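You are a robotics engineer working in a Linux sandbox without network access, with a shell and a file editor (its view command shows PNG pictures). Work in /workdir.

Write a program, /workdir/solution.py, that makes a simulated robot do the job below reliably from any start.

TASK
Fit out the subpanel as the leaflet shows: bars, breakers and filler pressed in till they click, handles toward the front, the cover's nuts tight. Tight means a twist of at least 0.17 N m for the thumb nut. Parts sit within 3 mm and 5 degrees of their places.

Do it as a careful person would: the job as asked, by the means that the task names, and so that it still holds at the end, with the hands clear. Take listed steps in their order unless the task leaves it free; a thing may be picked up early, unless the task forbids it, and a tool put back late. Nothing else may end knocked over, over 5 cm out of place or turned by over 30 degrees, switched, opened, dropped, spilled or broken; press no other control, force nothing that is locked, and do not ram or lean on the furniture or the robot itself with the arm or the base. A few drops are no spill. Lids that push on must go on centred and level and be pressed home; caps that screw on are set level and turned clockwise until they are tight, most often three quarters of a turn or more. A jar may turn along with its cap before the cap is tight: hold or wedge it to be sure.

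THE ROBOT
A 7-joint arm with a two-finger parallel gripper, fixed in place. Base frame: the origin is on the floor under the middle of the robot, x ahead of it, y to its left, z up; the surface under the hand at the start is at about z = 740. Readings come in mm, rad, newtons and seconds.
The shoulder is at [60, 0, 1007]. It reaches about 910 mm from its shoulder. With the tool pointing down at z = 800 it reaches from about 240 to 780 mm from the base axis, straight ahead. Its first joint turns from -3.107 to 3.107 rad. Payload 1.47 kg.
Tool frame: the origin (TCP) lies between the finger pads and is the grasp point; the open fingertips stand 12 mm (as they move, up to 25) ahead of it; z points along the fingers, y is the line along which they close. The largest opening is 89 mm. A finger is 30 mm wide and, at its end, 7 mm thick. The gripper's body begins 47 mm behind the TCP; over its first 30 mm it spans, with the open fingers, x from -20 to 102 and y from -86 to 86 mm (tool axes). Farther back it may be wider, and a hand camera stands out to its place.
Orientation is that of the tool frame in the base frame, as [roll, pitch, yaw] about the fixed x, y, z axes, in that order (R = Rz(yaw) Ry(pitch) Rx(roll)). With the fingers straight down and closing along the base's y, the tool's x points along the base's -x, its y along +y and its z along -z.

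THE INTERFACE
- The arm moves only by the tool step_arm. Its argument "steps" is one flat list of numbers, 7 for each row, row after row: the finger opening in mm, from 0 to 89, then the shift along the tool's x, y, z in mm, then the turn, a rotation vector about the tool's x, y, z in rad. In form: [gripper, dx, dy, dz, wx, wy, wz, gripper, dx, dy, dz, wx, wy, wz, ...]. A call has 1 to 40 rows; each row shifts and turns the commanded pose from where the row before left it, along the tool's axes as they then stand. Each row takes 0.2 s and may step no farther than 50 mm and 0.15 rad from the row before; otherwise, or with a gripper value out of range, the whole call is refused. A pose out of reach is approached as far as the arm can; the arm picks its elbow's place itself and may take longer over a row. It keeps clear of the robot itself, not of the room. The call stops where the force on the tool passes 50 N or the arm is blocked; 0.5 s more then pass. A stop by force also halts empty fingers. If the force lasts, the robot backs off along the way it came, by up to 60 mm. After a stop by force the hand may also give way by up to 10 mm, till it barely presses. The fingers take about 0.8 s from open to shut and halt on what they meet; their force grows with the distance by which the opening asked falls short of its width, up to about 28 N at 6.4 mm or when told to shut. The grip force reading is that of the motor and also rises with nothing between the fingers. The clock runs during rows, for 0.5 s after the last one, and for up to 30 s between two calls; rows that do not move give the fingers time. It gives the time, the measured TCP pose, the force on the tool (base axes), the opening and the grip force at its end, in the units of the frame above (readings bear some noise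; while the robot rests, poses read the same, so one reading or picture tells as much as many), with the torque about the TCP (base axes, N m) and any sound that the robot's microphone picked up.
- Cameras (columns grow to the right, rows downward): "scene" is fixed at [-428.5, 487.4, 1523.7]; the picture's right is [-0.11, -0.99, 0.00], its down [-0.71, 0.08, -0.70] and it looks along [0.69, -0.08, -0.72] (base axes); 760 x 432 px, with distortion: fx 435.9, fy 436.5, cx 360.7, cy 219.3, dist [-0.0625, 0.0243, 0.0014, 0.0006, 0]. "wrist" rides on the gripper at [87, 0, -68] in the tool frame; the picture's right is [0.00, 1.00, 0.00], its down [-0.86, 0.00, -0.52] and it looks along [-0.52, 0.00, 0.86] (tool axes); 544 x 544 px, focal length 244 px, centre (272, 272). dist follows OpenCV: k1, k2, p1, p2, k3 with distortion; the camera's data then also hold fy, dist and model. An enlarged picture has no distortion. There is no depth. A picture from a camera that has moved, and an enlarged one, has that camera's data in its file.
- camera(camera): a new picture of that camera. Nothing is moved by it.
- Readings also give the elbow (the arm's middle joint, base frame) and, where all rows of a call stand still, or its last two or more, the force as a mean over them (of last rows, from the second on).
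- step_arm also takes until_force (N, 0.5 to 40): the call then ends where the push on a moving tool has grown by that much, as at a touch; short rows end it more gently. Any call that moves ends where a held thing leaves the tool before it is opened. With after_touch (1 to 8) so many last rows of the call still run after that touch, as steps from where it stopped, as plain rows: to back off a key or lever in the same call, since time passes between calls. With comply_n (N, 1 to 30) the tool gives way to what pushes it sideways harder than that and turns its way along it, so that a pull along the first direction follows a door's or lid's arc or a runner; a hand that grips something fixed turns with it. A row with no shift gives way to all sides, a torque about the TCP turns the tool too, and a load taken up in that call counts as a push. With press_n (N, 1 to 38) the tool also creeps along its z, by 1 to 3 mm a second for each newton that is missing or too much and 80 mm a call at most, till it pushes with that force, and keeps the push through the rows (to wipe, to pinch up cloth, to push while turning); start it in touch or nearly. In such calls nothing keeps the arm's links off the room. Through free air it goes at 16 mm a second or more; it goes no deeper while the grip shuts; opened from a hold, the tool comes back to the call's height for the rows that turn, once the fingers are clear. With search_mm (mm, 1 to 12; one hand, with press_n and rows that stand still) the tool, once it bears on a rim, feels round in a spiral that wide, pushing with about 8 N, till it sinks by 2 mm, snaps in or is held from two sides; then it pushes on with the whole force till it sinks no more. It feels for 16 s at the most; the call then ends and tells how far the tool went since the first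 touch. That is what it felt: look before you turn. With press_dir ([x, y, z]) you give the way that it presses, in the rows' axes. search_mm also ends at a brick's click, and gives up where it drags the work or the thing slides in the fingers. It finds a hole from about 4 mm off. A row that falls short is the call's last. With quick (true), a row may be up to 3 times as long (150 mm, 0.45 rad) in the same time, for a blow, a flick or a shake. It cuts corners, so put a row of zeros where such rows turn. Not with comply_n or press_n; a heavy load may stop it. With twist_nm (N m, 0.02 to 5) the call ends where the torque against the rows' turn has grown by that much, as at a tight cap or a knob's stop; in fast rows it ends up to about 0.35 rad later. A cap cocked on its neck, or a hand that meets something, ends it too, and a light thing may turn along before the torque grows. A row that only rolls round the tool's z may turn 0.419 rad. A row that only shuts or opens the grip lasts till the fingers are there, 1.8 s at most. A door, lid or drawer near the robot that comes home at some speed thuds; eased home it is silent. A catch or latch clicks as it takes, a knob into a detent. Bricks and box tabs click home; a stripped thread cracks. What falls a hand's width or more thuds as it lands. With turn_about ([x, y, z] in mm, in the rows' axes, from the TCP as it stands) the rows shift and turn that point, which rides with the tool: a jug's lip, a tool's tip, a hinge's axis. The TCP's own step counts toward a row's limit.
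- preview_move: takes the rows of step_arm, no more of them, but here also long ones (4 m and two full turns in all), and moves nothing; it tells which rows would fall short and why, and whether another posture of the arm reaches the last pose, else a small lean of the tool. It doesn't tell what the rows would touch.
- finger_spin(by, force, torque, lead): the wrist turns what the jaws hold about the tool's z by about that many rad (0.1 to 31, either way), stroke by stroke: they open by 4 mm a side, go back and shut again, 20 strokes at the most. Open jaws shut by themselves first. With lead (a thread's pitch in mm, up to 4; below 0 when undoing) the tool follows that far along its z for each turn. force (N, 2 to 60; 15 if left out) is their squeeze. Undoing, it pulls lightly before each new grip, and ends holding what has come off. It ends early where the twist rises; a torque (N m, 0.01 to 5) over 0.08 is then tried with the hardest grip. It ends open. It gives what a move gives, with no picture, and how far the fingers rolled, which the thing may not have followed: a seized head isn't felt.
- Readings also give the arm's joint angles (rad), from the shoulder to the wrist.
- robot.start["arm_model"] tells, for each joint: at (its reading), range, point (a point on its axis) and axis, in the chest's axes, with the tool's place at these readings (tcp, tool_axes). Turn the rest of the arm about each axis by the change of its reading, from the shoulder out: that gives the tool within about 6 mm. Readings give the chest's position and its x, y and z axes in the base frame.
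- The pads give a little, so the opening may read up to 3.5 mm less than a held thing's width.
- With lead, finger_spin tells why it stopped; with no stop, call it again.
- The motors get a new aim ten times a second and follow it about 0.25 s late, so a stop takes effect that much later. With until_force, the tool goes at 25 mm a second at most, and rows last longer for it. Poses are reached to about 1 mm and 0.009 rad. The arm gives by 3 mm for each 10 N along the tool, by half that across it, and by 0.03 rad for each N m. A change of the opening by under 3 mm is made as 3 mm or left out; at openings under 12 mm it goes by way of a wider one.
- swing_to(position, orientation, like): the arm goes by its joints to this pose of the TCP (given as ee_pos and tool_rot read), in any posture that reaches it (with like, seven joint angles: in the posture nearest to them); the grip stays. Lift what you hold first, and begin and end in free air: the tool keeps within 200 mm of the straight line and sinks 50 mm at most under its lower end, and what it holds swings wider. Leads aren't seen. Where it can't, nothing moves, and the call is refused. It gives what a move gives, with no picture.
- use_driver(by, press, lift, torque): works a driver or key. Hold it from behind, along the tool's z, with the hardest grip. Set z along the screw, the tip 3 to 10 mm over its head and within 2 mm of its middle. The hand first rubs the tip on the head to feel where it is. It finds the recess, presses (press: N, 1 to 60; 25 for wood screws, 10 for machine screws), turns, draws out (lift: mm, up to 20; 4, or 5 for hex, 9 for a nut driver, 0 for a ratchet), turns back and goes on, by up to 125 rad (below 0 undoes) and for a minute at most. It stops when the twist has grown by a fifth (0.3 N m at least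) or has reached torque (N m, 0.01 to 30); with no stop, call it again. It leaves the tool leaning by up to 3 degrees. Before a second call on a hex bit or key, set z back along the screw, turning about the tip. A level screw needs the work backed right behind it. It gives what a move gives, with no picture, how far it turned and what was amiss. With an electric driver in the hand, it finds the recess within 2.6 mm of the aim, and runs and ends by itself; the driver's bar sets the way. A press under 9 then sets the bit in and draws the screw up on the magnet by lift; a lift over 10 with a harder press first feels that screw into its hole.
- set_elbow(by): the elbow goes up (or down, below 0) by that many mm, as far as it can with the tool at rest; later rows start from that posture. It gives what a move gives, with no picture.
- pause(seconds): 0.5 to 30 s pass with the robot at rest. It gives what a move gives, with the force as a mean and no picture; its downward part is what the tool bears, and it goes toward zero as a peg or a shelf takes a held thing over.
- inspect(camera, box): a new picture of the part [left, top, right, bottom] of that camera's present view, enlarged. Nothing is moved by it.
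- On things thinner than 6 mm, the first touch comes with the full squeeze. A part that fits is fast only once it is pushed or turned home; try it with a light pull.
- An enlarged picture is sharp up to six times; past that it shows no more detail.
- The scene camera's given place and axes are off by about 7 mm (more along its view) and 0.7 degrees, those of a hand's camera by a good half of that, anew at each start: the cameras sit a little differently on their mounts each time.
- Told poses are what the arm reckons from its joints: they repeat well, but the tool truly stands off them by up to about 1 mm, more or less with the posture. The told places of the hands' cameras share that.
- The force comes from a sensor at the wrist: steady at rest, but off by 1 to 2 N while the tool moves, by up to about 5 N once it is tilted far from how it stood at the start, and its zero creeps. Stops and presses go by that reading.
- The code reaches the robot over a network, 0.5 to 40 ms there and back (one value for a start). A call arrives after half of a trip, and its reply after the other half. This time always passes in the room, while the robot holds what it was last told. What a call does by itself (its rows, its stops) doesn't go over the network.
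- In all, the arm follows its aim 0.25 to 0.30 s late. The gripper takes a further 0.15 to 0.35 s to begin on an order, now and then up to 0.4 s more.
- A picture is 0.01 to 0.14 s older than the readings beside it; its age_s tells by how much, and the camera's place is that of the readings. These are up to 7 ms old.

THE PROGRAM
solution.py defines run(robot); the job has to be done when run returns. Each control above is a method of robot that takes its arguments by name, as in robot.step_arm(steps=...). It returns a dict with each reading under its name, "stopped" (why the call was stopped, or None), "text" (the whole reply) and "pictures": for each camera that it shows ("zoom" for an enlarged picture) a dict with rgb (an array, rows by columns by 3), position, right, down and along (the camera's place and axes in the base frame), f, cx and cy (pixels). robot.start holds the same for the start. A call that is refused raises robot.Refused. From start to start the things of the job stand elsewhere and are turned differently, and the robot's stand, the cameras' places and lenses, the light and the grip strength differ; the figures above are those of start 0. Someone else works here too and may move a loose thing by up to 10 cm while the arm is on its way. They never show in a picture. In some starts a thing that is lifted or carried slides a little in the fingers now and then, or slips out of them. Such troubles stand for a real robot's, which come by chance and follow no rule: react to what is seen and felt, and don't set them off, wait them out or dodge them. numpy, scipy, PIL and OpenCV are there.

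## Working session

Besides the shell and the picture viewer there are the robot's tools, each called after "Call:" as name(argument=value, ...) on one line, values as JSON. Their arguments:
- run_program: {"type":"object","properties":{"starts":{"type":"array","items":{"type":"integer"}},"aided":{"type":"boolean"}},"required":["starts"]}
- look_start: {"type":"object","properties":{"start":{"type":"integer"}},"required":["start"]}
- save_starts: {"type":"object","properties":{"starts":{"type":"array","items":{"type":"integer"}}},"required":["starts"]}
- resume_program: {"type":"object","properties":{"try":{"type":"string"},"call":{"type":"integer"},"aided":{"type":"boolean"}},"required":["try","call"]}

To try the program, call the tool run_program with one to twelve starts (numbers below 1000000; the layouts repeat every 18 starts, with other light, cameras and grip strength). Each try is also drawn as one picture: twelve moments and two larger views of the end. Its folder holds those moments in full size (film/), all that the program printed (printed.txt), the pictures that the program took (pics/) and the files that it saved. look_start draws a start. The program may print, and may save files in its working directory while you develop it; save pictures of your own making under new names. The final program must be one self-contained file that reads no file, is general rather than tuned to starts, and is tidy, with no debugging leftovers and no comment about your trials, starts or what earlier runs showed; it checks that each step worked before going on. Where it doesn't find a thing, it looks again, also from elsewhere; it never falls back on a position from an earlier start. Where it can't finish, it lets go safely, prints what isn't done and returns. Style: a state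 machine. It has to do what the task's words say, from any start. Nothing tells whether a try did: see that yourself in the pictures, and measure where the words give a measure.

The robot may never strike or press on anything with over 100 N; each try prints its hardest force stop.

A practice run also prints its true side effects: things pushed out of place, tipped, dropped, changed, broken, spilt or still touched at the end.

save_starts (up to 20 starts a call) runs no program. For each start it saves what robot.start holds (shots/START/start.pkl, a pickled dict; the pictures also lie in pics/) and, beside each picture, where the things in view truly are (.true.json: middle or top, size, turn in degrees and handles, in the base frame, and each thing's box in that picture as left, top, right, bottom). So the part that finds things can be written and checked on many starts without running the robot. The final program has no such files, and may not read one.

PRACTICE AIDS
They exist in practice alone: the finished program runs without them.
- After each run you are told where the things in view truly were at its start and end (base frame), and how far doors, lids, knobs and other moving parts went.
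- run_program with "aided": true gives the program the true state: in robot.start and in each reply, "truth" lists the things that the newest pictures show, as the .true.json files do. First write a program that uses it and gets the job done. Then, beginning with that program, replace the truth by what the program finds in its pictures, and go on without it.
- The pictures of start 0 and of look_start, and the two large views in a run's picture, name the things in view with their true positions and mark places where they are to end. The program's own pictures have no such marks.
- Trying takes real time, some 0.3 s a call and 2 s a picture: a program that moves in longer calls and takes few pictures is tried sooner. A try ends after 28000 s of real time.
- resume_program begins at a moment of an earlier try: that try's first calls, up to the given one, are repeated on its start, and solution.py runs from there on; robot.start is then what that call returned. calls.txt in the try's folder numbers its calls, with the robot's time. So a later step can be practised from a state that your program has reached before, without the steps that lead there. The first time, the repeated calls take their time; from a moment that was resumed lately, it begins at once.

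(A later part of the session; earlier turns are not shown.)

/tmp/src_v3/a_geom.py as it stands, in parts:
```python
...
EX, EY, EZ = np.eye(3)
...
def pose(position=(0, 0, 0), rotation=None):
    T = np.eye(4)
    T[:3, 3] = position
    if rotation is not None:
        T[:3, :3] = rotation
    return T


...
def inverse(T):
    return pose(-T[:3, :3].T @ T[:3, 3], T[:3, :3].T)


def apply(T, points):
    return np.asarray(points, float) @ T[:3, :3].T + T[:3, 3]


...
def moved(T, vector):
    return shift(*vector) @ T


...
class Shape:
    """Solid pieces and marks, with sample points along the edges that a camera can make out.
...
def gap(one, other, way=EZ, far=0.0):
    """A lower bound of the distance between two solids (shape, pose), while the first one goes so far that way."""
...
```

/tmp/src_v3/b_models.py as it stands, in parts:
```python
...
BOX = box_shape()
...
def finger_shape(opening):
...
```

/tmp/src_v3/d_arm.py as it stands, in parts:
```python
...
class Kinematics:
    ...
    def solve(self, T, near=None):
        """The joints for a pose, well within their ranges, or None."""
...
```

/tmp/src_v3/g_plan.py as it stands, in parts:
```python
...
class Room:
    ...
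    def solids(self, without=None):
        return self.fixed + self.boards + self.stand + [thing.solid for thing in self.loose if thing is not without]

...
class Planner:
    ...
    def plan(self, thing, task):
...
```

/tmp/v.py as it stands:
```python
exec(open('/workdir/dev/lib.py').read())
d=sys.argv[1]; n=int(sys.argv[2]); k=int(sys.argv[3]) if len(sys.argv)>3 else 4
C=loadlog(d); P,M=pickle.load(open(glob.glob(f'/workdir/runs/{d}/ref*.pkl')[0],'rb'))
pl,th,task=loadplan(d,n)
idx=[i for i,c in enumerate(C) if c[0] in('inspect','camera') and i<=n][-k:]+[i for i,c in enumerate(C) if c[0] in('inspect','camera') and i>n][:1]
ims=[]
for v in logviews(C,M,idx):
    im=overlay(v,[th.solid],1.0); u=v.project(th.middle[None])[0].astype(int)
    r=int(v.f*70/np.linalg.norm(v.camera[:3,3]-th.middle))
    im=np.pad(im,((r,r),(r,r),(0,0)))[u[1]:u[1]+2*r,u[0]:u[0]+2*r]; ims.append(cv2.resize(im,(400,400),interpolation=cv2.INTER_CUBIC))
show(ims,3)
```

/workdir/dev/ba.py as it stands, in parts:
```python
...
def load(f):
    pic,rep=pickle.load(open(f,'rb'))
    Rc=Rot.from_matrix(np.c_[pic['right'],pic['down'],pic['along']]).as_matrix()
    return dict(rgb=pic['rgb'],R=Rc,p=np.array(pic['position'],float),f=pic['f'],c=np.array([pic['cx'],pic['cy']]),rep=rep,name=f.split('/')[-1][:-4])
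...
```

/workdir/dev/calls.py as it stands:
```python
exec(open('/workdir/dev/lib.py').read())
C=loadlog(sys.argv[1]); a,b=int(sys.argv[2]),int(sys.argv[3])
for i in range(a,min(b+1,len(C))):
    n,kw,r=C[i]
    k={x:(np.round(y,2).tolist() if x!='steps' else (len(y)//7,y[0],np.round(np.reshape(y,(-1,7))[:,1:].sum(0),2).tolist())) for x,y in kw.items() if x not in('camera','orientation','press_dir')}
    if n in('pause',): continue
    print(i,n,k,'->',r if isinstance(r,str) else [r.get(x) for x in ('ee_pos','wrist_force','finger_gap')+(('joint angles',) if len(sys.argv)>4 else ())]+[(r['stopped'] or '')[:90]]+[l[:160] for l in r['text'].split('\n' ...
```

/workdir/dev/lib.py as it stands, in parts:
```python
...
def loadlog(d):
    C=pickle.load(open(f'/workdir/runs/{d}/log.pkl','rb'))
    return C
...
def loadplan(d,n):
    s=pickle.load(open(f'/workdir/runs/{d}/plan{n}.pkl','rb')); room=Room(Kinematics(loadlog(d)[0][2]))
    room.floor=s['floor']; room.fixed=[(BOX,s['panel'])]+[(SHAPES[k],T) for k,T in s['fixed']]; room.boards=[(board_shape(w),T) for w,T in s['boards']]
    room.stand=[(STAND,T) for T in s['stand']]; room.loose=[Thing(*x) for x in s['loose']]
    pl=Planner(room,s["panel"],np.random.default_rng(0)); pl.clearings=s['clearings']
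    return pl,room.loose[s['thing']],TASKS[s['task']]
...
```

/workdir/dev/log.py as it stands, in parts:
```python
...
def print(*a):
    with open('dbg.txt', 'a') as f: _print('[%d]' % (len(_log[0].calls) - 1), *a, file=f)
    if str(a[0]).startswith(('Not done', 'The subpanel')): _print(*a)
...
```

View /tmp/m.png

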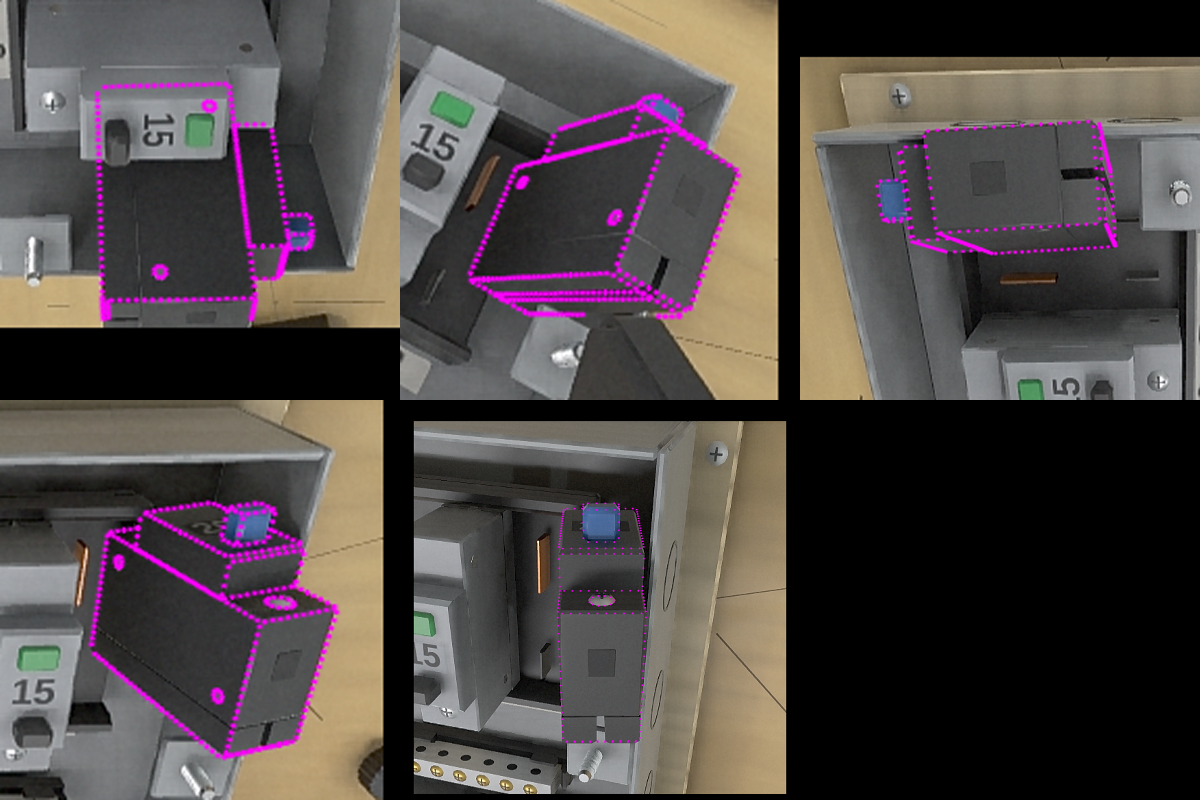

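```bash
cd /workdir && cat src/a_geom.py | sed -n 1,251p; cat > /tmp/w.py <<'E'
exec(open('/workdir/dev/lib.py').read())
for d,n in [('020_start3',871),('020_start3',928),('020_start2',668),('020_start2',725),('020_start2',1055),('020_start5',898),('020_start3',350),('020_start3',407),('020_start3',516),('020_start5',310),('020_start5',600)]:
    pl,th,task=loadplan(d,n); t=time.time(); m=pl.plan(th,task)
    S=pl.room.solids(th)
    print(d,n,round(time.time()-t,1),m.width,m.opening,m.skew,[round(min(gap((finger_shape(o),m.hand),s) for s in S),1) for o in (round(m.width),round(m.width)+3,round(m.width)+6,round(m.opening))])
E
python /tmp/w.py
```

```text
"""Fits out the kitchen subpanel as its leaflet shows.

The hand's camera finds the box and the parts by fitting their shapes to its pictures. A state
machine then takes the parts in the leaflet's order: it looks at a part, stands it up or brings
it within reach if need be, takes it, measures how it sits in the fingers, and presses it in
till it clicks (or, for a nut, runs it down till it is tight).

Lengths are in mm, angles in rad; a pose is a 4 x 4 matrix. The panel frame has its origin on
the bench under the middle of the box, x along the slots from 1 to 8, y to the back, z up.
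"""
import itertools
from collections import Counter
from dataclasses import dataclass, replace
from functools import cached_property, lru_cache

import cv2
import numpy as np
from scipy import ndimage
from scipy.optimize import least_squares
from scipy.spatial import ConvexHull
from scipy.spatial.transform import Rotation

# ---------------------------------------------------------------- poses

EX, EY, EZ = np.eye(3)
DEG = np.pi / 180


def pose(position=(0, 0, 0), rotation=None):
    T = np.eye(4)
    T[:3, 3] = position
    if rotation is not None:
        T[:3, :3] = rotation
    return T


def shift(x=0.0, y=0.0, z=0.0):
    return pose((x, y, z))


def turn(vector):
    return pose(rotation=cv2.Rodrigues(np.asarray(vector, float))[0])


def flat(x, y, z, yaw):
    return shift(x, y, z) @ turn(EZ * yaw)


def inverse(T):
    return pose(-T[:3, :3].T @ T[:3, 3], T[:3, :3].T)


def apply(T, points):
    return np.asarray(points, float) @ T[:3, :3].T + T[:3, 3]


def twist(six):
    """The pose made of a shift and a rotation vector."""
    return shift(*six[:3]) @ turn(six[3:])


def rotation_vector(T):
    return Rotation.from_matrix(T[:3, :3]).as_rotvec()


def unit(vector):
    return np.asarray(vector, float) / np.linalg.norm(vector)


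def heading(vector):
    return np.arctan2(vector[1], vector[0])


def level(angle):
    return np.array([np.cos(angle), np.sin(angle), 0.0])


def leaning(side, lean=0.0):
    """The hand with its camera toward the level vector side; lean > 0 tips the camera down."""
    z = -EZ * np.cos(lean) - side * np.sin(lean)
    x = side * np.cos(lean) - EZ * np.sin(lean)
    return pose(rotation=np.c_[x, np.cross(z, x), z])


def way_up(across):
    """The steepest direction that is square to another."""
    return unit(EZ - across * across[2])


def moved(T, vector):
    return shift(*vector) @ T


def ramp(x, zero, one):
    return np.clip((x - zero) / (one - zero), 0, 1)


# ---------------------------------------------------------------- shapes

class Piece:
    """A convex solid, given by its corners."""

    def __init__(self, corners, paint=None):
        self.corners = np.asarray(corners, float)
        self.paint = paint
        self.hull = ConvexHull(self.corners)
        self.planes = np.unique(self.hull.equations.round(5), axis=0)
        self.low, self.high = self.corners.min(0), self.corners.max(0)

    def edges(self):
        """Each sharp edge, as its two ends and the normals of its two faces."""
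        hull = self.hull
        for i, (face, others) in enumerate(zip(hull.simplices, hull.neighbors)):
            for k, j in enumerate(others):
                normals = hull.equations[[i, j], :3]
                if i < j and normals[0] @ normals[1] < 0.999:
                    yield (*self.corners[np.delete(face, k)], *normals)

    def hides(self, eye, points):
        """Whether the solid lies between the eye and each point."""
        start = self.planes[:, :3] @ eye + self.planes[:, 3] + 0.12
        slope = (points - eye) @ self.planes[:, :3].T
        t = -start / np.where(np.abs(slope) < 1e-9, 1e-9, slope)
        enter = np.where(slope < 0, t, 0).max(1)
        leave = np.where(slope >= 0, t, 1).min(1)
        return np.maximum(enter, 0) < np.minimum(leave, 1)

    def distance(self, points):
        """A lower bound of each point's distance; below 0 inside."""
        faces = (points @ self.planes[:, :3].T + self.planes[:, 3]).max(1)
        beyond = np.maximum(np.maximum(self.low - points, points - self.high), 0)
        return np.where(faces > 0, np.maximum(faces, np.linalg.norm(beyond, axis=1)), faces)


def block(xs, ys, zs, paint=None):
    return Piece(list(itertools.product(xs, ys, zs)), paint)


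def prism(xs, profile, paint=None):
    """A profile in y and z, drawn out along x."""
    return Piece([(x, y, z) for x in xs for y, z in profile], paint)


def circle(centre, radius, normal=EZ, n=12):
    a = unit(np.cross(normal, EY if abs(normal[1]) < 0.9 else EX))
    angles = np.arange(n) * 2 * np.pi / n
    return centre + radius * (np.outer(np.cos(angles), a) + np.outer(np.sin(angles), np.cross(normal, a)))


def rectangle(xs, ys, z):
    return np.array([(xs[0], ys[0], z), (xs[1], ys[0], z), (xs[1], ys[1], z), (xs[0], ys[1], z)], float)


def both(a):
    return (-a, a)


@dataclass
class Mark:
    """A flat, convex patch on a surface: a label, a hole, a screw's head."""
    outline: np.ndarray
    normal: np.ndarray
    paint: str = None
    weight: float = 1.0


TONES = {'black': -1, 'white': 1, 'light': 1}


class Shape:
    """Solid pieces and marks, with sample points along the edges that a camera can make out.

    Pieces without a paint only hide things and stand in the way."""

    def __init__(self, pieces, marks=(), step=2.5):
        self.pieces, self.marks = pieces, marks
        self.corners = np.vstack([p.corners for p in pieces])
        self.low, self.high = self.corners.min(0), self.corners.max(0)
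        self.middle, self.radius = (self.low + self.high) / 2, np.linalg.norm(self.high - self.low) / 2
        lines = [(a, b, left, right, left + right, 1.0, p.paint, True)
                 for p in pieces if p.paint for a, b, left, right in p.edges() if np.linalg.norm(b - a) > 2.5]
        lines += [(a, b, m.normal, m.normal, (a + b) / 2 - m.outline.mean(0), m.weight, m.paint, False)
                  for m in marks for a, b in zip(m.outline, np.roll(m.outline, 1, 0))]
        rows = []
        for a, b, left, right, outward, weight, paint, solid in lines:
            n = max(1, round(np.linalg.norm(b - a) / step))
            rows += [np.r_[a + (b - a) * (i + 0.5) / n, unit(b - a), left, right, unit(outward),
                           weight, TONES.get(paint, 0), solid] for i in range(n)]
        rows = np.array(rows).reshape(-1, 18)
        self.points, self.tangents, self.left, self.right, self.outward = np.split(rows[:, :15], 5, axis=1)
        self.weights, self.tones, self.solid = rows[:, 15], rows[:, 16], rows[:, 17] > 0

    def hides(self, eye, points):
        hidden = np.zeros(len(points), bool)
        for piece in self.pieces:
            hidden |= piece.hides(eye, points)
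        return hidden

    def distance(self, points):
        return np.min([piece.distance(points) for piece in self.pieces], axis=0)

    @cached_property
    def swatches(self):
        """For each paint, points well within the faces that show it, and the normals there."""
        faces = [(mark.paint, mark.outline, mark.normal) for mark in self.marks]
        faces += [(piece.paint, piece.corners[np.abs(piece.corners @ plane[:3] + plane[3]) < 0.01], plane[:3])
                  for piece in self.pieces for plane in piece.planes]
        found = {}
        for paint, face, normal in faces:
            if paint and np.sort(np.ptp(face, axis=0))[1] > 3:
                offsets = face - face.mean(0)
                points = face.mean(0) + 0.8 * (offsets - np.clip(offsets, -4, 4))
                found.setdefault(paint, []).append(np.c_[points, np.tile(normal, (len(face), 1))])
        return {paint: np.split(np.vstack(rows), 2, axis=1) for paint, rows in found.items()}

    @cached_property
    def sparse(self):
        """The numbers of a few edge samples that aren't buried, and some inner points, from the middle."""
        free = np.flatnonzero((self.distance(self.points + self.outward + 0.5 * self.left + 0.5 * self.right) > 0.2) & self.solid)
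        body = self.pieces[0].corners
        inner = body.mean(0) + 0.7 * (body[::len(body) // 12 + 1] - body.mean(0))
        return free[np.linspace(0, len(free) - 1, 64).astype(int)], np.vstack([inner, body.mean(0)]) - self.middle

    @cached_property
    def hulls(self):
        """The pieces' corners as one array, and the normals of all their faces."""
        most = max(len(piece.corners) for piece in self.pieces)
        normals = np.vstack([piece.planes[:, :3] for piece in self.pieces])
        normals *= np.sign(normals @ (0.31, 0.57, 0.76))[:, None]
        return (np.array([np.resize(piece.corners, (most, 3)) for piece in self.pieces]),
                np.unique(normals.round(4), axis=0))


def gap(one, other, way=EZ, far=0.0):
    """A lower bound of the distance between two solids (shape, pose), while the first one goes so far that way."""
    (a, A), (b, B) = one, other
    apart = apply(B, b.middle) - apply(A, a.middle)
    rough = np.linalg.norm(apart - way * np.clip(apart @ way, 0, far)) - a.radius - b.radius
    if rough > 25:
        return rough
    edges = np.cross(np.vstack([A[:3, :3].T, way])[:, None], np.vstack([B[:3, :3].T, way])).reshape(-1, 3)
    lengths = np.linalg.norm(edges, axis=1)
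    axes = np.vstack([a.hulls[1] @ A[:3, :3].T, b.hulls[1] @ B[:3, :3].T, edges[lengths > 0.01]])
    axes /= np.linalg.norm(axes, axis=1)[:, None]
    first, second = apply(A, a.hulls[0]) @ axes.T, apply(B, b.hulls[0]) @ axes.T
    low, high = first.min(1) + far * np.minimum(axes @ way, 0), first.max(1) + far * np.maximum(axes @ way, 0)
    return np.maximum(low[:, None] - second.max(1), second.min(1) - high[:, None]).max(2).min()


def lowest(shape, T):
    return apply(T, shape.corners)[:, 2].min()
020_start3 871 4.7 24.7 38.7 (0, 0, 0, 0, 0, 0) [np.float64(-3.8), np.float64(-3.3), np.float64(-1.8), np.float64(2.3)]
020_start3 928 4.4 24.7 38.7 (0, 0, 0, 0, 0, 0) [np.float64(-4.7), np.float64(-3.3), np.float64(-1.8), np.float64(2.2)]
020_start2 668 4.5 24.7 38.7 (0, 0, 0, 0, 0, 0) [np.float64(-2.9), np.float64(-2.4), np.float64(-1.1), np.float64(2.5)]
020_start2 725 4.5 24.7 38.7 (0, 0, 0, 0, 0, 0) [np.float64(-2.5), np.float64(-2.4), np.float64(-1.2), np.float64(2.5)]
020_start2 1055 4.5 24.7 38.7 (0, 0, 0, 0, 0, 0) [np.float64(-4.6), np.float64(-3.2), np.float64(-1.8), np.float64(2.1)]
020_start5 898 4.2 24.7 38.7 (0, 0, 0, 0, 0, 0) [np.float64(-4.7), np.float64(-3.3), np.float64(-1.9), np.float64(2.1)]
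020_start3 350 1.3 17.8 31.8 (0, 0, 0, 0, 0, 0) [np.float64(-0.7), np.float64(-0.7), np.float64(-0.4), np.float64(2.3)]
020_start3 407 1.2 17.8 31.8 (0, 0, 0, 0, 0, 0) [np.float64(-0.9), np.float64(-0.9), np.float64(-0.2), np.float64(2.6)]
020_start3 516 1.2 17.8 31.8 (0, 0, 0, 0, 0, 0) [np.float64(-3.0), np.float64(-1.8), np.float64(-0.5), np.float64(2.9)]
020_start5 310 1.6 74.0 82.0 (0, 0, 0, 0, 0, 0) [np.float64(0.8), np.float64(1.8), np.float64(2.8), np.float64(2.2)]
020_start5 600 1.6 74.0 82.0 (0, 0, 0, 0, 0, 0) [np.float64(0.8), np.float64(1.8), np.float64(2.8), np.float64(2.1)]
```

```bash
cd /workdir && python dev/calls.py 020_start3 288 300 j | cut -c1-260; python - <<'E'
exec(open('/workdir/dev/lib.py').read())
C=loadlog('020_start3'); print(C[0][2]['arm_model']['range'])
pl,th,task=loadplan('020_start3',278); m=pl.plan(th,task); K=pl.room.kinematics
print(K.solve(m.hand),K.solve(m.goal@m.hold))
for h in (0,30,50,70,86,100,115): print(h,K.solve(moved(m.goal@m.hold,EZ*h),K.solve(m.goal@m.hold)),K.solve(moved(m.goal@m.hold,EZ*h)))
E
python dev/calls.py 020_start5 311 323 | cut -c1-250;  python /tmp/v.py 020_start5 310
```

```text
288 step_arm {'steps': (1, 31.8, [-0.63, 0.99, -0.45, 0.0, 0.0, 0.0])} -> [[424.9, 258.7, 801.9], [0.1, 0.5, -0.4], 31.5, [0.599, 0.365, -0.019, 2.044, 0.105, 1.009, 1.798], '']
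289 step_arm {'steps': (1, 31.8, [-0.04, -0.55, 0.25, 0.0, 0.0, 0.0])} -> [[424.9, 258.6, 801.7], [0.2, 0.4, -0.3], 31.5, [0.599, 0.365, -0.019, 2.044, 0.105, 1.009, 1.798], '']
290 step_arm {'steps': (5, 31.8, [-0.15, -0.56, 12.05, 0.0, -0.0, 0.0]), 'until_force': 6} -> [[422.5, 258.7, 789.7], [0.1, 0.5, -0.4], 31.5, [0.6, 0.384, -0.017, 2.058, 0.108, 0.977, 1.796], '']
291 step_arm {'steps': (1, 0.0, [0.0, 0.0, 0.0, 0.0, 0.0, 0.0])} -> [[422.0, 258.8, 790.0], [-0.5, 1.4, 0.4], 18.5, [0.6, 0.377, -0.017, 2.065, 0.11, 0.969, 1.798], '']
293 inspect {'box': [189, 246, 362, 419]} -> [None, None, None, None, '']
294 step_arm {'steps': (3, 0.0, [-0.04, 3.32, -11.53, 0.0, 0.0, 0.0]), 'until_force': 15} -> [[422.8, 257.9, 801.2], [0.2, 0.5, -0.7], 18.5, [0.599, 0.356, -0.019, 2.058, 0.108, 0.998, 1.801], '']
295 step_arm {'steps': (3, 0.0, [-1.3, 25.37, -86.14, -0.0, -0.0, -0.0])} -> [[420.9, 258.5, 891.4], [0.3, 0.4, -1.2], 18.5, [0.599, 0.206, -0.019, 1.979, 0.093, 1.227, 1.827], '']
296 step_arm {'steps': (2, 0.0, [0.0, 0.0, 0.0, 0.0, 0.0, 0.0])} -> [[421.1, 258.8, 891.3], [0.2, 0.5, -0.9], 18.5, [0.599, 0.208, -0.019, 1.979, 0.093, 1.227, 1.827], '']
297 step_arm {'steps': (4, 0.0, [-0.04, 5.54, -19.22, 0.0, 0.0, 0.0]), 'until_force': 15} -> [[421.7, 259.2, 911.5], [0.1, 0.3, -0.9], 18.5, [0.597, 0.185, -0.019, 1.948, 0.091, 1.279, 1.831], '']
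298 step_arm {'steps': (3, 0.0, [-0.02, 3.32, -11.53, 0.0, 0.0, 0.0]), 'until_force': 15} -> [[421.3, 259.2, 923.5], [0.2, 0.1, -0.7], 18.5, [0.597, 0.169, -0.019, 1.93, 0.089, 1.311, 1.834], '']
299 step_arm {'steps': (1, 0.0, [0.07, 4.62, -17.4, 0.0, 0.0, 0.0])} -> [[421.8, 259.3, 941.4], [0.6, 0.5, -0.8], 18.5, [0.595, 0.155, -0.017, 1.895, 0.087, 1.36, 1.838], '']
300 swing_to {'position': [421.92, 258.78, 820.02], 'like': [0.58, 0.32, 0.0, 2.05, 0.1, 1.04, 1.81]} -> [[421.4, 259.1, 819.9], [-0.1, 0.3, -0.9], 18.5, [0.592, 0.319, -0.009, 2.049, 0.101, 1.044, 1.812], '']
[[-3.05433, 3.05433], [-2.02458, 2.05949], [-3.05433, 3.05433], [-0.05236, 3.15905], [-3.05433, 3.05433], [-1.65806, 3.10669], [-3.05433, 3.05433]]
[0.581 0.378 0.004 2.064 0.098 0.969 1.807] [ 0.179  0.735 -0.416  1.689  0.428  0.693  2.874]
0 [ 0.179  0.735 -0.416  1.689  0.428  0.693  2.874] [ 0.179  0.735 -0.416  1.689  0.428  0.693  2.874]
30 [ 0.203  0.683 -0.45   1.687  0.408  0.751  2.887] [ 0.203  0.683 -0.45   1.687  0.408  0.751  2.887]
50 [ 0.217  0.651 -0.472  1.68   0.394  0.791  2.897] [ 0.217  0.651 -0.472  1.68   0.394  0.791  2.897]
70 [ 0.23   0.621 -0.492  1.67   0.379  0.832  2.907] [ 0.23   0.621 -0.492  1.67   0.379  0.832  2.907]
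86 [ 0.239  0.598 -0.506  1.658  0.367  0.865  2.915] [ 0.239  0.598 -0.506  1.658  0.367  0.865  2.915]
100 [ 0.246  0.579 -0.518  1.646  0.356  0.896  2.923] [ 0.246  0.579 -0.518  1.646  0.356  0.896  2.923]
115 None None
311 swing_to {'position': [510.0, 451.33, 889.9], 'like': [0.79, 0.64, 0.0, 1.36, 0.0, 1.14, 1.78]} -> [[511.0, 451.2, 889.4], [0.5, 0.6, -0.5], 88.7, '']
313 inspect {'box': [188, 157, 350, 319]} -> [None, None, None, '']
314 step_arm {'steps': (1, 82.0, [0.0, 0.0, 0.0, 0.0, 0.0, 0.0])} -> [[510.2, 450.7, 889.5], [0.5, 0.6, -0.5], 82.1, '']
315 step_arm {'steps': (11, 82.0, [-0.66, -0.09, 87.69, -0.0, 0.0, 0.01]), 'until_force': 6} -> [[510.3, 452.1, 801.9], [0.5, 0.9, -0.3], 82.1, '']
316 step_arm {'steps': (1, 82.0, [0.32, 0.74, 0.09, 0.0, -0.01, -0.0])} -> [[510.0, 452.1, 801.8], [2.3, 2.1, -1.0], 81.2, '']
317 step_arm {'steps': (1, 82.0, [0.48, 0.48, -0.01, 0.0, 0.0, 0.0])} -> [[509.9, 452.0, 802.0], [2.8, 3.4, -1.3], 81.2, '']
318 step_arm {'steps': (1, 82.0, [0.45, 0.35, 0.19, 0.0, 0.0, 0.0])} -> [[510.0, 452.1, 802.0], [1.9, 3.8, -0.2], 81.2, '']
319 step_arm {'steps': (1, 82.0, [0.48, 0.48, 0.19, 0.0, 0.0, 0.0])} -> [[509.6, 451.9, 802.2], [2.8, 4.5, -0.7], 81.2, '']
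320 step_arm {'steps': (1, 82.0, [0.53, 0.04, 0.39, 0.0, 0.0, 0.0])} -> [[509.6, 451.8, 802.2], [2.8, 4.5, -0.8], 81.2, '']
321 step_arm {'steps': (5, 82.0, [0.5, 0.01, 12.39, -0.0, 0.01, -0.0]), 'until_force': 6} -> [[510.7, 451.2, 799.9], [3.8, 3.5, -3.2], 80.9, 'stopped in row 3: the force on the tool changed by as much as was asked; the commanded pos']
322 step_arm {'steps': (2, 82.0, [0.0, 0.0, 0.0, 0.0, 0.0, 0.0])} -> [[510.4, 451.1, 800.2], [4.4, 6.0, -4.0], 80.3, '']
323 step_arm {'steps': (18, 82.0, [-0.98, -0.0, -139.81, 0.0, 0.0, 0.0]), 'until_force': 12} -> [[508.6, 449.9, 941.9], [0.2, 0.5, -0.3], 82.1, '']
```

View /tmp/m.png

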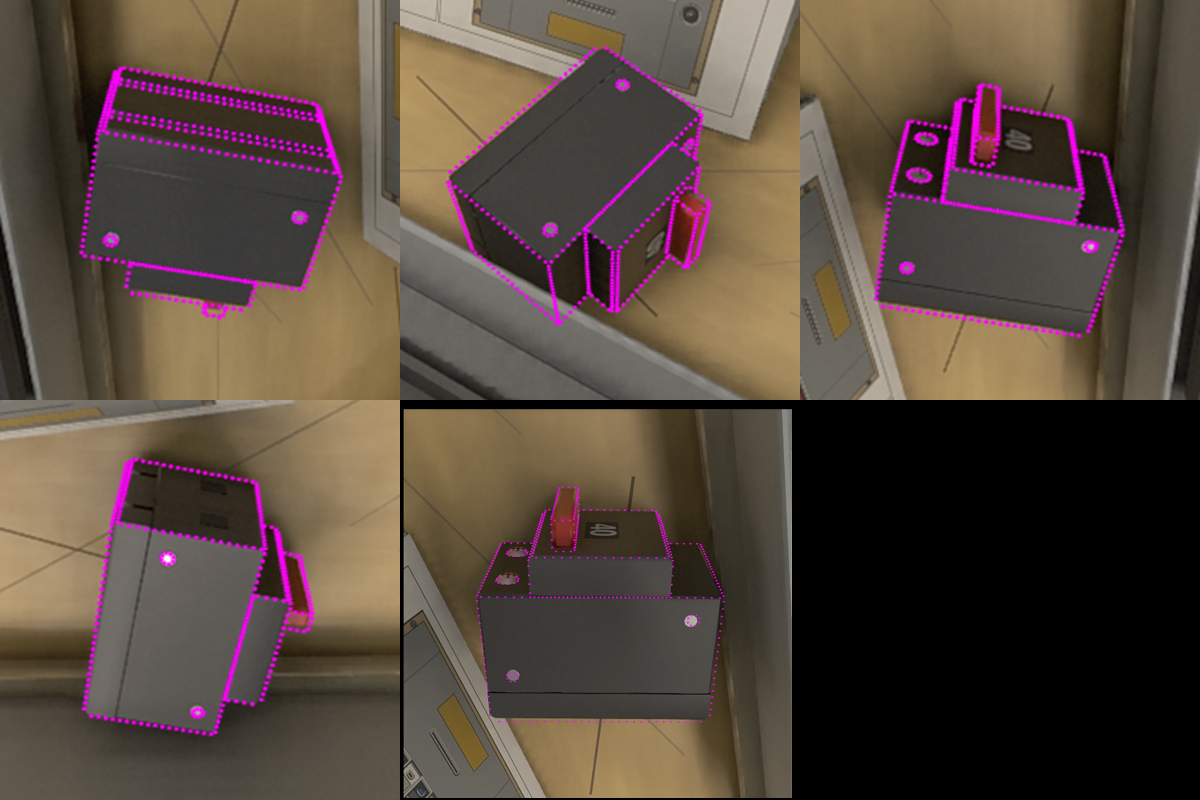

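```bash
cd /workdir && python - <<'E'
exec(open('/workdir/dev/lib.py').read())
C=loadlog('020_start5'); pl,th,task=loadplan('020_start5',310); P=pl.panel
for i in list(range(315,323))+list(range(374,381))+list(range(430,435))+list(range(487,495))+list(range(604,616)):
    r=C[i][2]
    if 'ee_pos' not in r: continue
    T=pose(r['ee_pos'],Rotation.from_euler('xyz',r['tool_rot']).as_matrix()); F=finger_shape(82)
    g=[round(gap((Shape([p]),T),(BOX,P)),1) for p in F.pieces]
    print(i,apply(inverse(P),T[:3,3]).round(1),(P[:3,:3].T@T[:3,1]).round(2),(P[:3,:3].T@r['wrist_force']).round(1),r['finger_gap'],*g,round(min(gap((F,T),b) for b in pl.room.boards),1))
E
```

```text
315 [ -7.4 150.1  61.9] [-0.22 -0.98  0.  ] [-0.3  1.  -0.3] 82.1 77.9 85.0 66.7 6.0 2.9 15.6 21.9
316 [ -7.6 149.9  61.8] [-0.22 -0.98  0.  ] [ 0.1  3.1 -1. ] 81.2 77.7 84.9 66.3 5.8 2.7 15.4 22.0
317 [ -7.6 149.8  62. ] [-0.22 -0.98 -0.  ] [-0.4  4.4 -1.3] 81.2 77.6 84.8 66.1 5.7 2.6 15.5 22.3
318 [ -7.6 149.9  62. ] [-0.22 -0.98 -0.  ] [-1.3  4.  -0.2] 81.2 77.8 85.0 66.2 5.8 2.7 15.4 22.2
319 [ -7.8 149.5  62.2] [-0.22 -0.98 -0.  ] [-1.2  5.2 -0.7] 81.2 77.5 84.7 65.8 5.4 2.3 15.5 22.7
320 [ -7.7 149.4  62.2] [-0.22 -0.98 -0.  ] [-1.2  5.2 -0.8] 81.2 77.4 84.6 65.7 5.3 2.2 15.5 22.7
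321 [ -6.5 149.8  59.9] [-0.22 -0.98 -0.  ] [ 0.2  5.2 -3.2] 80.9 77.7 84.9 66.0 5.6 2.5 13.2 21.3
322 [ -6.7 149.5  60.2] [-0.22 -0.98 -0.01] [-1.1  7.4 -4. ] 80.3 77.7 84.8 65.7 5.3 2.2 13.3 21.8
374 [ -9.1 149.7 159.2] [-0.21 -0.98 -0.  ] [-0.1  0.2 -0.6] 82.1 95.8 103.0 110.5 72.4 80.3 110.5 75.9
375 [ -8.8 150.1  69.7] [-0.22 -0.98  0.  ] [-0.1  1.6 -0.9] 81.5 79.8 87.0 66.3 5.9 2.9 21.1 26.9
376 [ -8.6 149.9  70.5] [-0.22 -0.98 -0.  ] [-0.1  3.1 -1.7] 81.2 80.0 87.2 66.2 5.8 2.7 21.6 27.6
377 [ -8.6 149.9  70.5] [-0.22 -0.98 -0.  ] [-0.1  3.2 -1.6] 81.2 80.0 87.2 66.2 5.8 2.7 21.6 27.6
378 [ -9.3 149.8  71.1] [-0.22 -0.98 -0.  ] [ 0.7  3.  -1.6] 81.2 79.9 87.1 66.1 5.7 2.6 22.2 27.9
379 [ -9.7 149.9  66.1] [-0.22 -0.98 -0.  ] [ 0.1  4.  -1.9] 81.2 79.6 86.8 65.9 5.6 2.5 17.4 25.1
380 [ -9.6 149.8  66.2] [-0.22 -0.98 -0.  ] [ 0.2  4.  -1.9] 81.2 79.6 86.8 65.9 5.5 2.4 17.4 25.2
430 [ -7.4 149.5 150.6] [-0.21 -0.98  0.  ] [ 0.3  0.3 -0.6] 88.7 92.3 99.5 123.7 66.2 73.2 104.2 70.7
432 [ -7.4 149.5 150.6] [-0.21 -0.98  0.  ] [ 0.2  0.4 -0.4] 82.1 92.3 99.5 123.7 66.2 73.2 104.2 70.7
433 [ -7.1 150.   67.7] [-0.21 -0.98 -0.  ] [-0.2  1.8 -1.3] 81.5 77.9 85.1 68.5 5.9 2.8 21.1 25.3
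434 [ -7.2 150.1  67.8] [-0.21 -0.98 -0.  ] [-0.1  1.2 -1. ] 81.5 78.0 85.1 68.6 6.0 2.9 21.2 25.3
487 [ -9.4 150.1  62.7] [-0.22 -0.98  0.  ] [-0.3  1.6 -0.6] 81.5 78.7 85.9 66.3 5.9 2.8 15.4 22.5
488 [ -9.6 150.1  63.7] [-0.22 -0.98 -0.01] [ 0.1  3.  -0.4] 81.2 79.3 86.4 66.3 5.9 2.8 15.8 23.2
489 [ -9.6 150.   63.8] [-0.22 -0.98 -0.01] [ 0.4  4.2 -0.2] 81.2 79.2 86.4 66.1 5.7 2.6 15.8 23.4
490 [ -9.7 149.9  63.7] [-0.22 -0.98 -0.01] [0.4 4.  0.7] 81.2 79.0 86.1 66.0 5.6 2.5 15.8 23.4
491 [ -9.8 149.7  63.3] [-0.22 -0.98 -0.01] [0.3 3.4 1.7] 81.5 78.8 86.0 65.8 5.4 2.3 15.4 23.3
492 [ -9.7 149.4  62.8] [-0.22 -0.98 -0.01] [-0.6  3.8  1.8] 81.5 78.5 85.7 65.5 5.1 2.0 14.9 23.3
493 [ -9.3 149.9  59.4] [-0.22 -0.98 -0.01] [ 0.4  5.  -2.4] 80.9 78.8 86.0 66.0 5.6 2.5 11.6 21.0
494 [ -9.3 149.8  59.8] [-0.22 -0.98 -0.01] [-0.3  6.9 -3.4] 80.3 78.8 85.9 65.8 5.4 2.3 11.9 21.4
604 [ -8.4 149.9 158.6] [-0.21 -0.98 -0.  ] [-0.1  0.1 -0.6] 82.1 96.1 103.2 109.9 71.7 79.7 109.8 75.5
605 [ -8.4 150.1  71.2] [-0.21 -0.98  0.  ] [0.1 2.5 0.4] 81.5 80.0 87.1 66.5 6.1 3.0 22.7 27.7
606 [ -8.5 149.5  70.3] [-0.22 -0.97  0.  ] [1.  2.5 0.4] 81.5 79.2 86.4 65.7 5.4 2.3 21.7 27.8
607 [ -9.1 149.9  70.3] [-0.22 -0.97  0.  ] [ 1.3  2.2 -0.1] 81.5 79.6 86.8 66.1 5.8 2.8 21.7 27.3
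608 [ -9.6 150.4  60.7] [-0.21 -0.98 -0.01] [ 0.   1.7 -1.4] 81.5 80.3 87.4 66.3 5.9 2.8 11.6 21.8
609 [ -9.4 149.9  61.2] [-0.22 -0.98 -0.01] [-0.6 -0.6 -0.6] 73.9 79.7 86.9 65.7 5.3 2.3 12.2 22.6
610 [ -9.4 149.9  61.2] [-0.22 -0.98 -0.01] [-0.6 -0.6 -0.7] 73.9 79.7 86.9 65.7 5.3 2.3 12.2 22.6
612 [ -9.1 149.7  73.6] [-0.22 -0.98 -0.  ] [ 0.2  0.1 -3.1] 73.9 80.0 87.2 66.1 5.7 2.7 24.7 29.4
613 [-11.  149.7 176.3] [-0.22 -0.98 -0.01] [-0.2 -0.1 -2.8] 73.9 97.0 31.3 28.4 89.2 97.1 127.3 85.1
614 [514.6 -88.9 158.7] [0.76 0.65 0.  ] [-0.1  0.1 -4.1] 73.9 293.3 299.5 309.6 348.2 360.4 364.4 198.4
615 [514.6 -88.4 158.1] [0.76 0.65 0.  ] [-0.1  0.1 -3.9] 73.9 293.1 299.3 309.4 348.0 360.2 364.2 198.0
```

```bash
cd /workdir && python - <<'E'
exec(open('/workdir/dev/lib.py').read())
for d in sorted(os.listdir('runs')):
    if d[:3] not in('018','019','020') or d=='020_start5': continue
    C=loadlog(d); P,M=pickle.load(open(glob.glob(f'/workdir/runs/{d}/ref*.pkl')[0],'rb')); last=-9
    for i,(n,kw,r) in enumerate(C):
        if isinstance(r,str) or 'ee_pos' not in r or n!='step_arm' or kw['steps'][0]==0: continue
        T=pose(r['ee_pos'],Rotation.from_euler('xyz',r['tool_rot']).as_matrix()); F=finger_shape(round(kw['steps'][0]))
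        if T[2,3]>860 or np.abs(apply(inverse(P),T[:3,3])[:2]).max()>200: continue
        g=np.array([gap((Shape([p]),T),(BOX,P)) for p in F.pieces]).reshape(2,3).min(0)
        if g[1:].min()<4.5 and i>last+3: last=i; print(d,i,apply(inverse(P),T[:3,3]).round(1),(P[:3,:3].T@T[:3,1]).round(2),(P[:3,:3].T@r['wrist_force']).round(1),kw['steps'][0],r['finger_gap'],g.round(1))
E
```

```text
018_start10 105 [-53.8 -60.5  53. ] [-0.01  1.    0.02] [ 0.  -0.3 -0.2] 18.0 18.0 [ 6.2 10.8  1.3]
018_start10 243 [ 55.  -59.8  53.5] [-0.  1.  0.] [-0.1  0.1 -0.4] 18.0 18.0 [ 7.  11.6  3.4]
018_start6 131 [-55.1 -59.4  53.5] [ 0.  1. -0.] [-0.4  0.2  0.2] 18.0 18.0 [ 6.7 12.   3.6]
018_start6 237 [ 54.7 -60.1  53.5] [ 0. -1.  0.] [-0.6  0.1 -0.1] 18.0 18.0 [ 6.8 11.4  3.3]
019_start2 419 [-57.1 -59.5  54.8] [-0.  1. -0.] [0.  0.6 0.6] 18.0 18.0 [ 7.9 12.   3.7]
019_start2 558 [ 55.4 -60.5  54.1] [-0.01  1.   -0.  ] [0.3 0.8 0. ] 18.0 18.0 [ 7.4 10.9  2.1]
019_start5 157 [-55.3 -60.2  53.2] [-0.  1.  0.] [-0.5  0.4  0. ] 18.0 18.0 [ 6.7 11.3  3.2]
019_start5 302 [191.3  68.3  39.5] [ 1.    0.04 -0.  ] [ 0.1  0.4 -0.5] 32.7 32.8 [12.2  9.6  2.9]
020_start2 171 [-55.1 -59.5  53.6] [-0.  1. -0.] [-0.2  0.2  0.2] 18.0 18.0 [ 7.  11.9  4.1]
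020_start2 323 [ 57.8 -56.2  52.9] [-0.78  0.63  0.02] [0.  0.3 0.5] 25.0 24.8 [2.6 3.2 2.7]
020_start2 398 [ 54.1 -59.8  54.4] [ 0.  1. -0.] [-0.1  0.6  0.1] 18.0 18.0 [ 7.9 11.6  4.4]
020_start3 137 [-54.6 -60.   54.6] [-0.  1.  0.] [-0.1 -0.  -0.2] 18.0 17.8 [ 8.1 11.5  4.4]
020_start3 284 [ 68.1 -47.   61.1] [-0.47 -0.84  0.27] [ 0.1  0.4 -0.4] 31.8 31.5 [5.1 7.9 3.9]
020_start3 355 [ 68.6 -45.3  61.1] [-0.48 -0.83  0.29] [-0.1  0.4 -0.3] 31.8 31.8 [6.3 6.4 3.1]
020_start3 359 [ 68.3 -45.1  60.3] [-0.47 -0.83  0.29] [ 0.1  0.6 -0.2] 31.8 31.8 [6.5 6.1 4. ]
020_start3 364 [ 67.6 -47.2  49. ] [-0.46 -0.84  0.28] [-0.3  0.1 -0.4] 30.0 29.7 [3.3 6.1 4. ]
020_start3 412 [ 67.4 -47.2  60.6] [ 0.48  0.84 -0.24] [ 0.3 -0.1 -0.2] 31.8 31.8 [5.6 7.5 4.3]
020_start3 416 [ 66.1 -49.6  49.7] [ 0.49  0.84 -0.24] [-0.3 -0.  -0.1] 29.7 30.1 [1.4 8.4 4.3]
020_start3 464 [ 67.7 -46.5  61.3] [ 0.49  0.83 -0.27] [-0.3  0.4 -0.3] 31.8 31.1 [5.4 7.5 3.3]
020_start3 468 [ 67.8 -45.8  61.1] [ 0.48  0.84 -0.27] [-0.   0.1 -0.1] 31.8 31.1 [6.2 6.7 3.6]
020_start3 473 [ 67.8 -47.6  49.6] [ 0.47  0.84 -0.26] [-0.1 -0.  -0.3] 30.0 29.7 [3.4 6.5 3.3]
020_start3 599 [ 55.5 -60.2  55. ] [-0. -1. -0.] [-0.1 -0.9 -0.6] 18.0 17.8 [ 8.3 11.3  4. ]
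```

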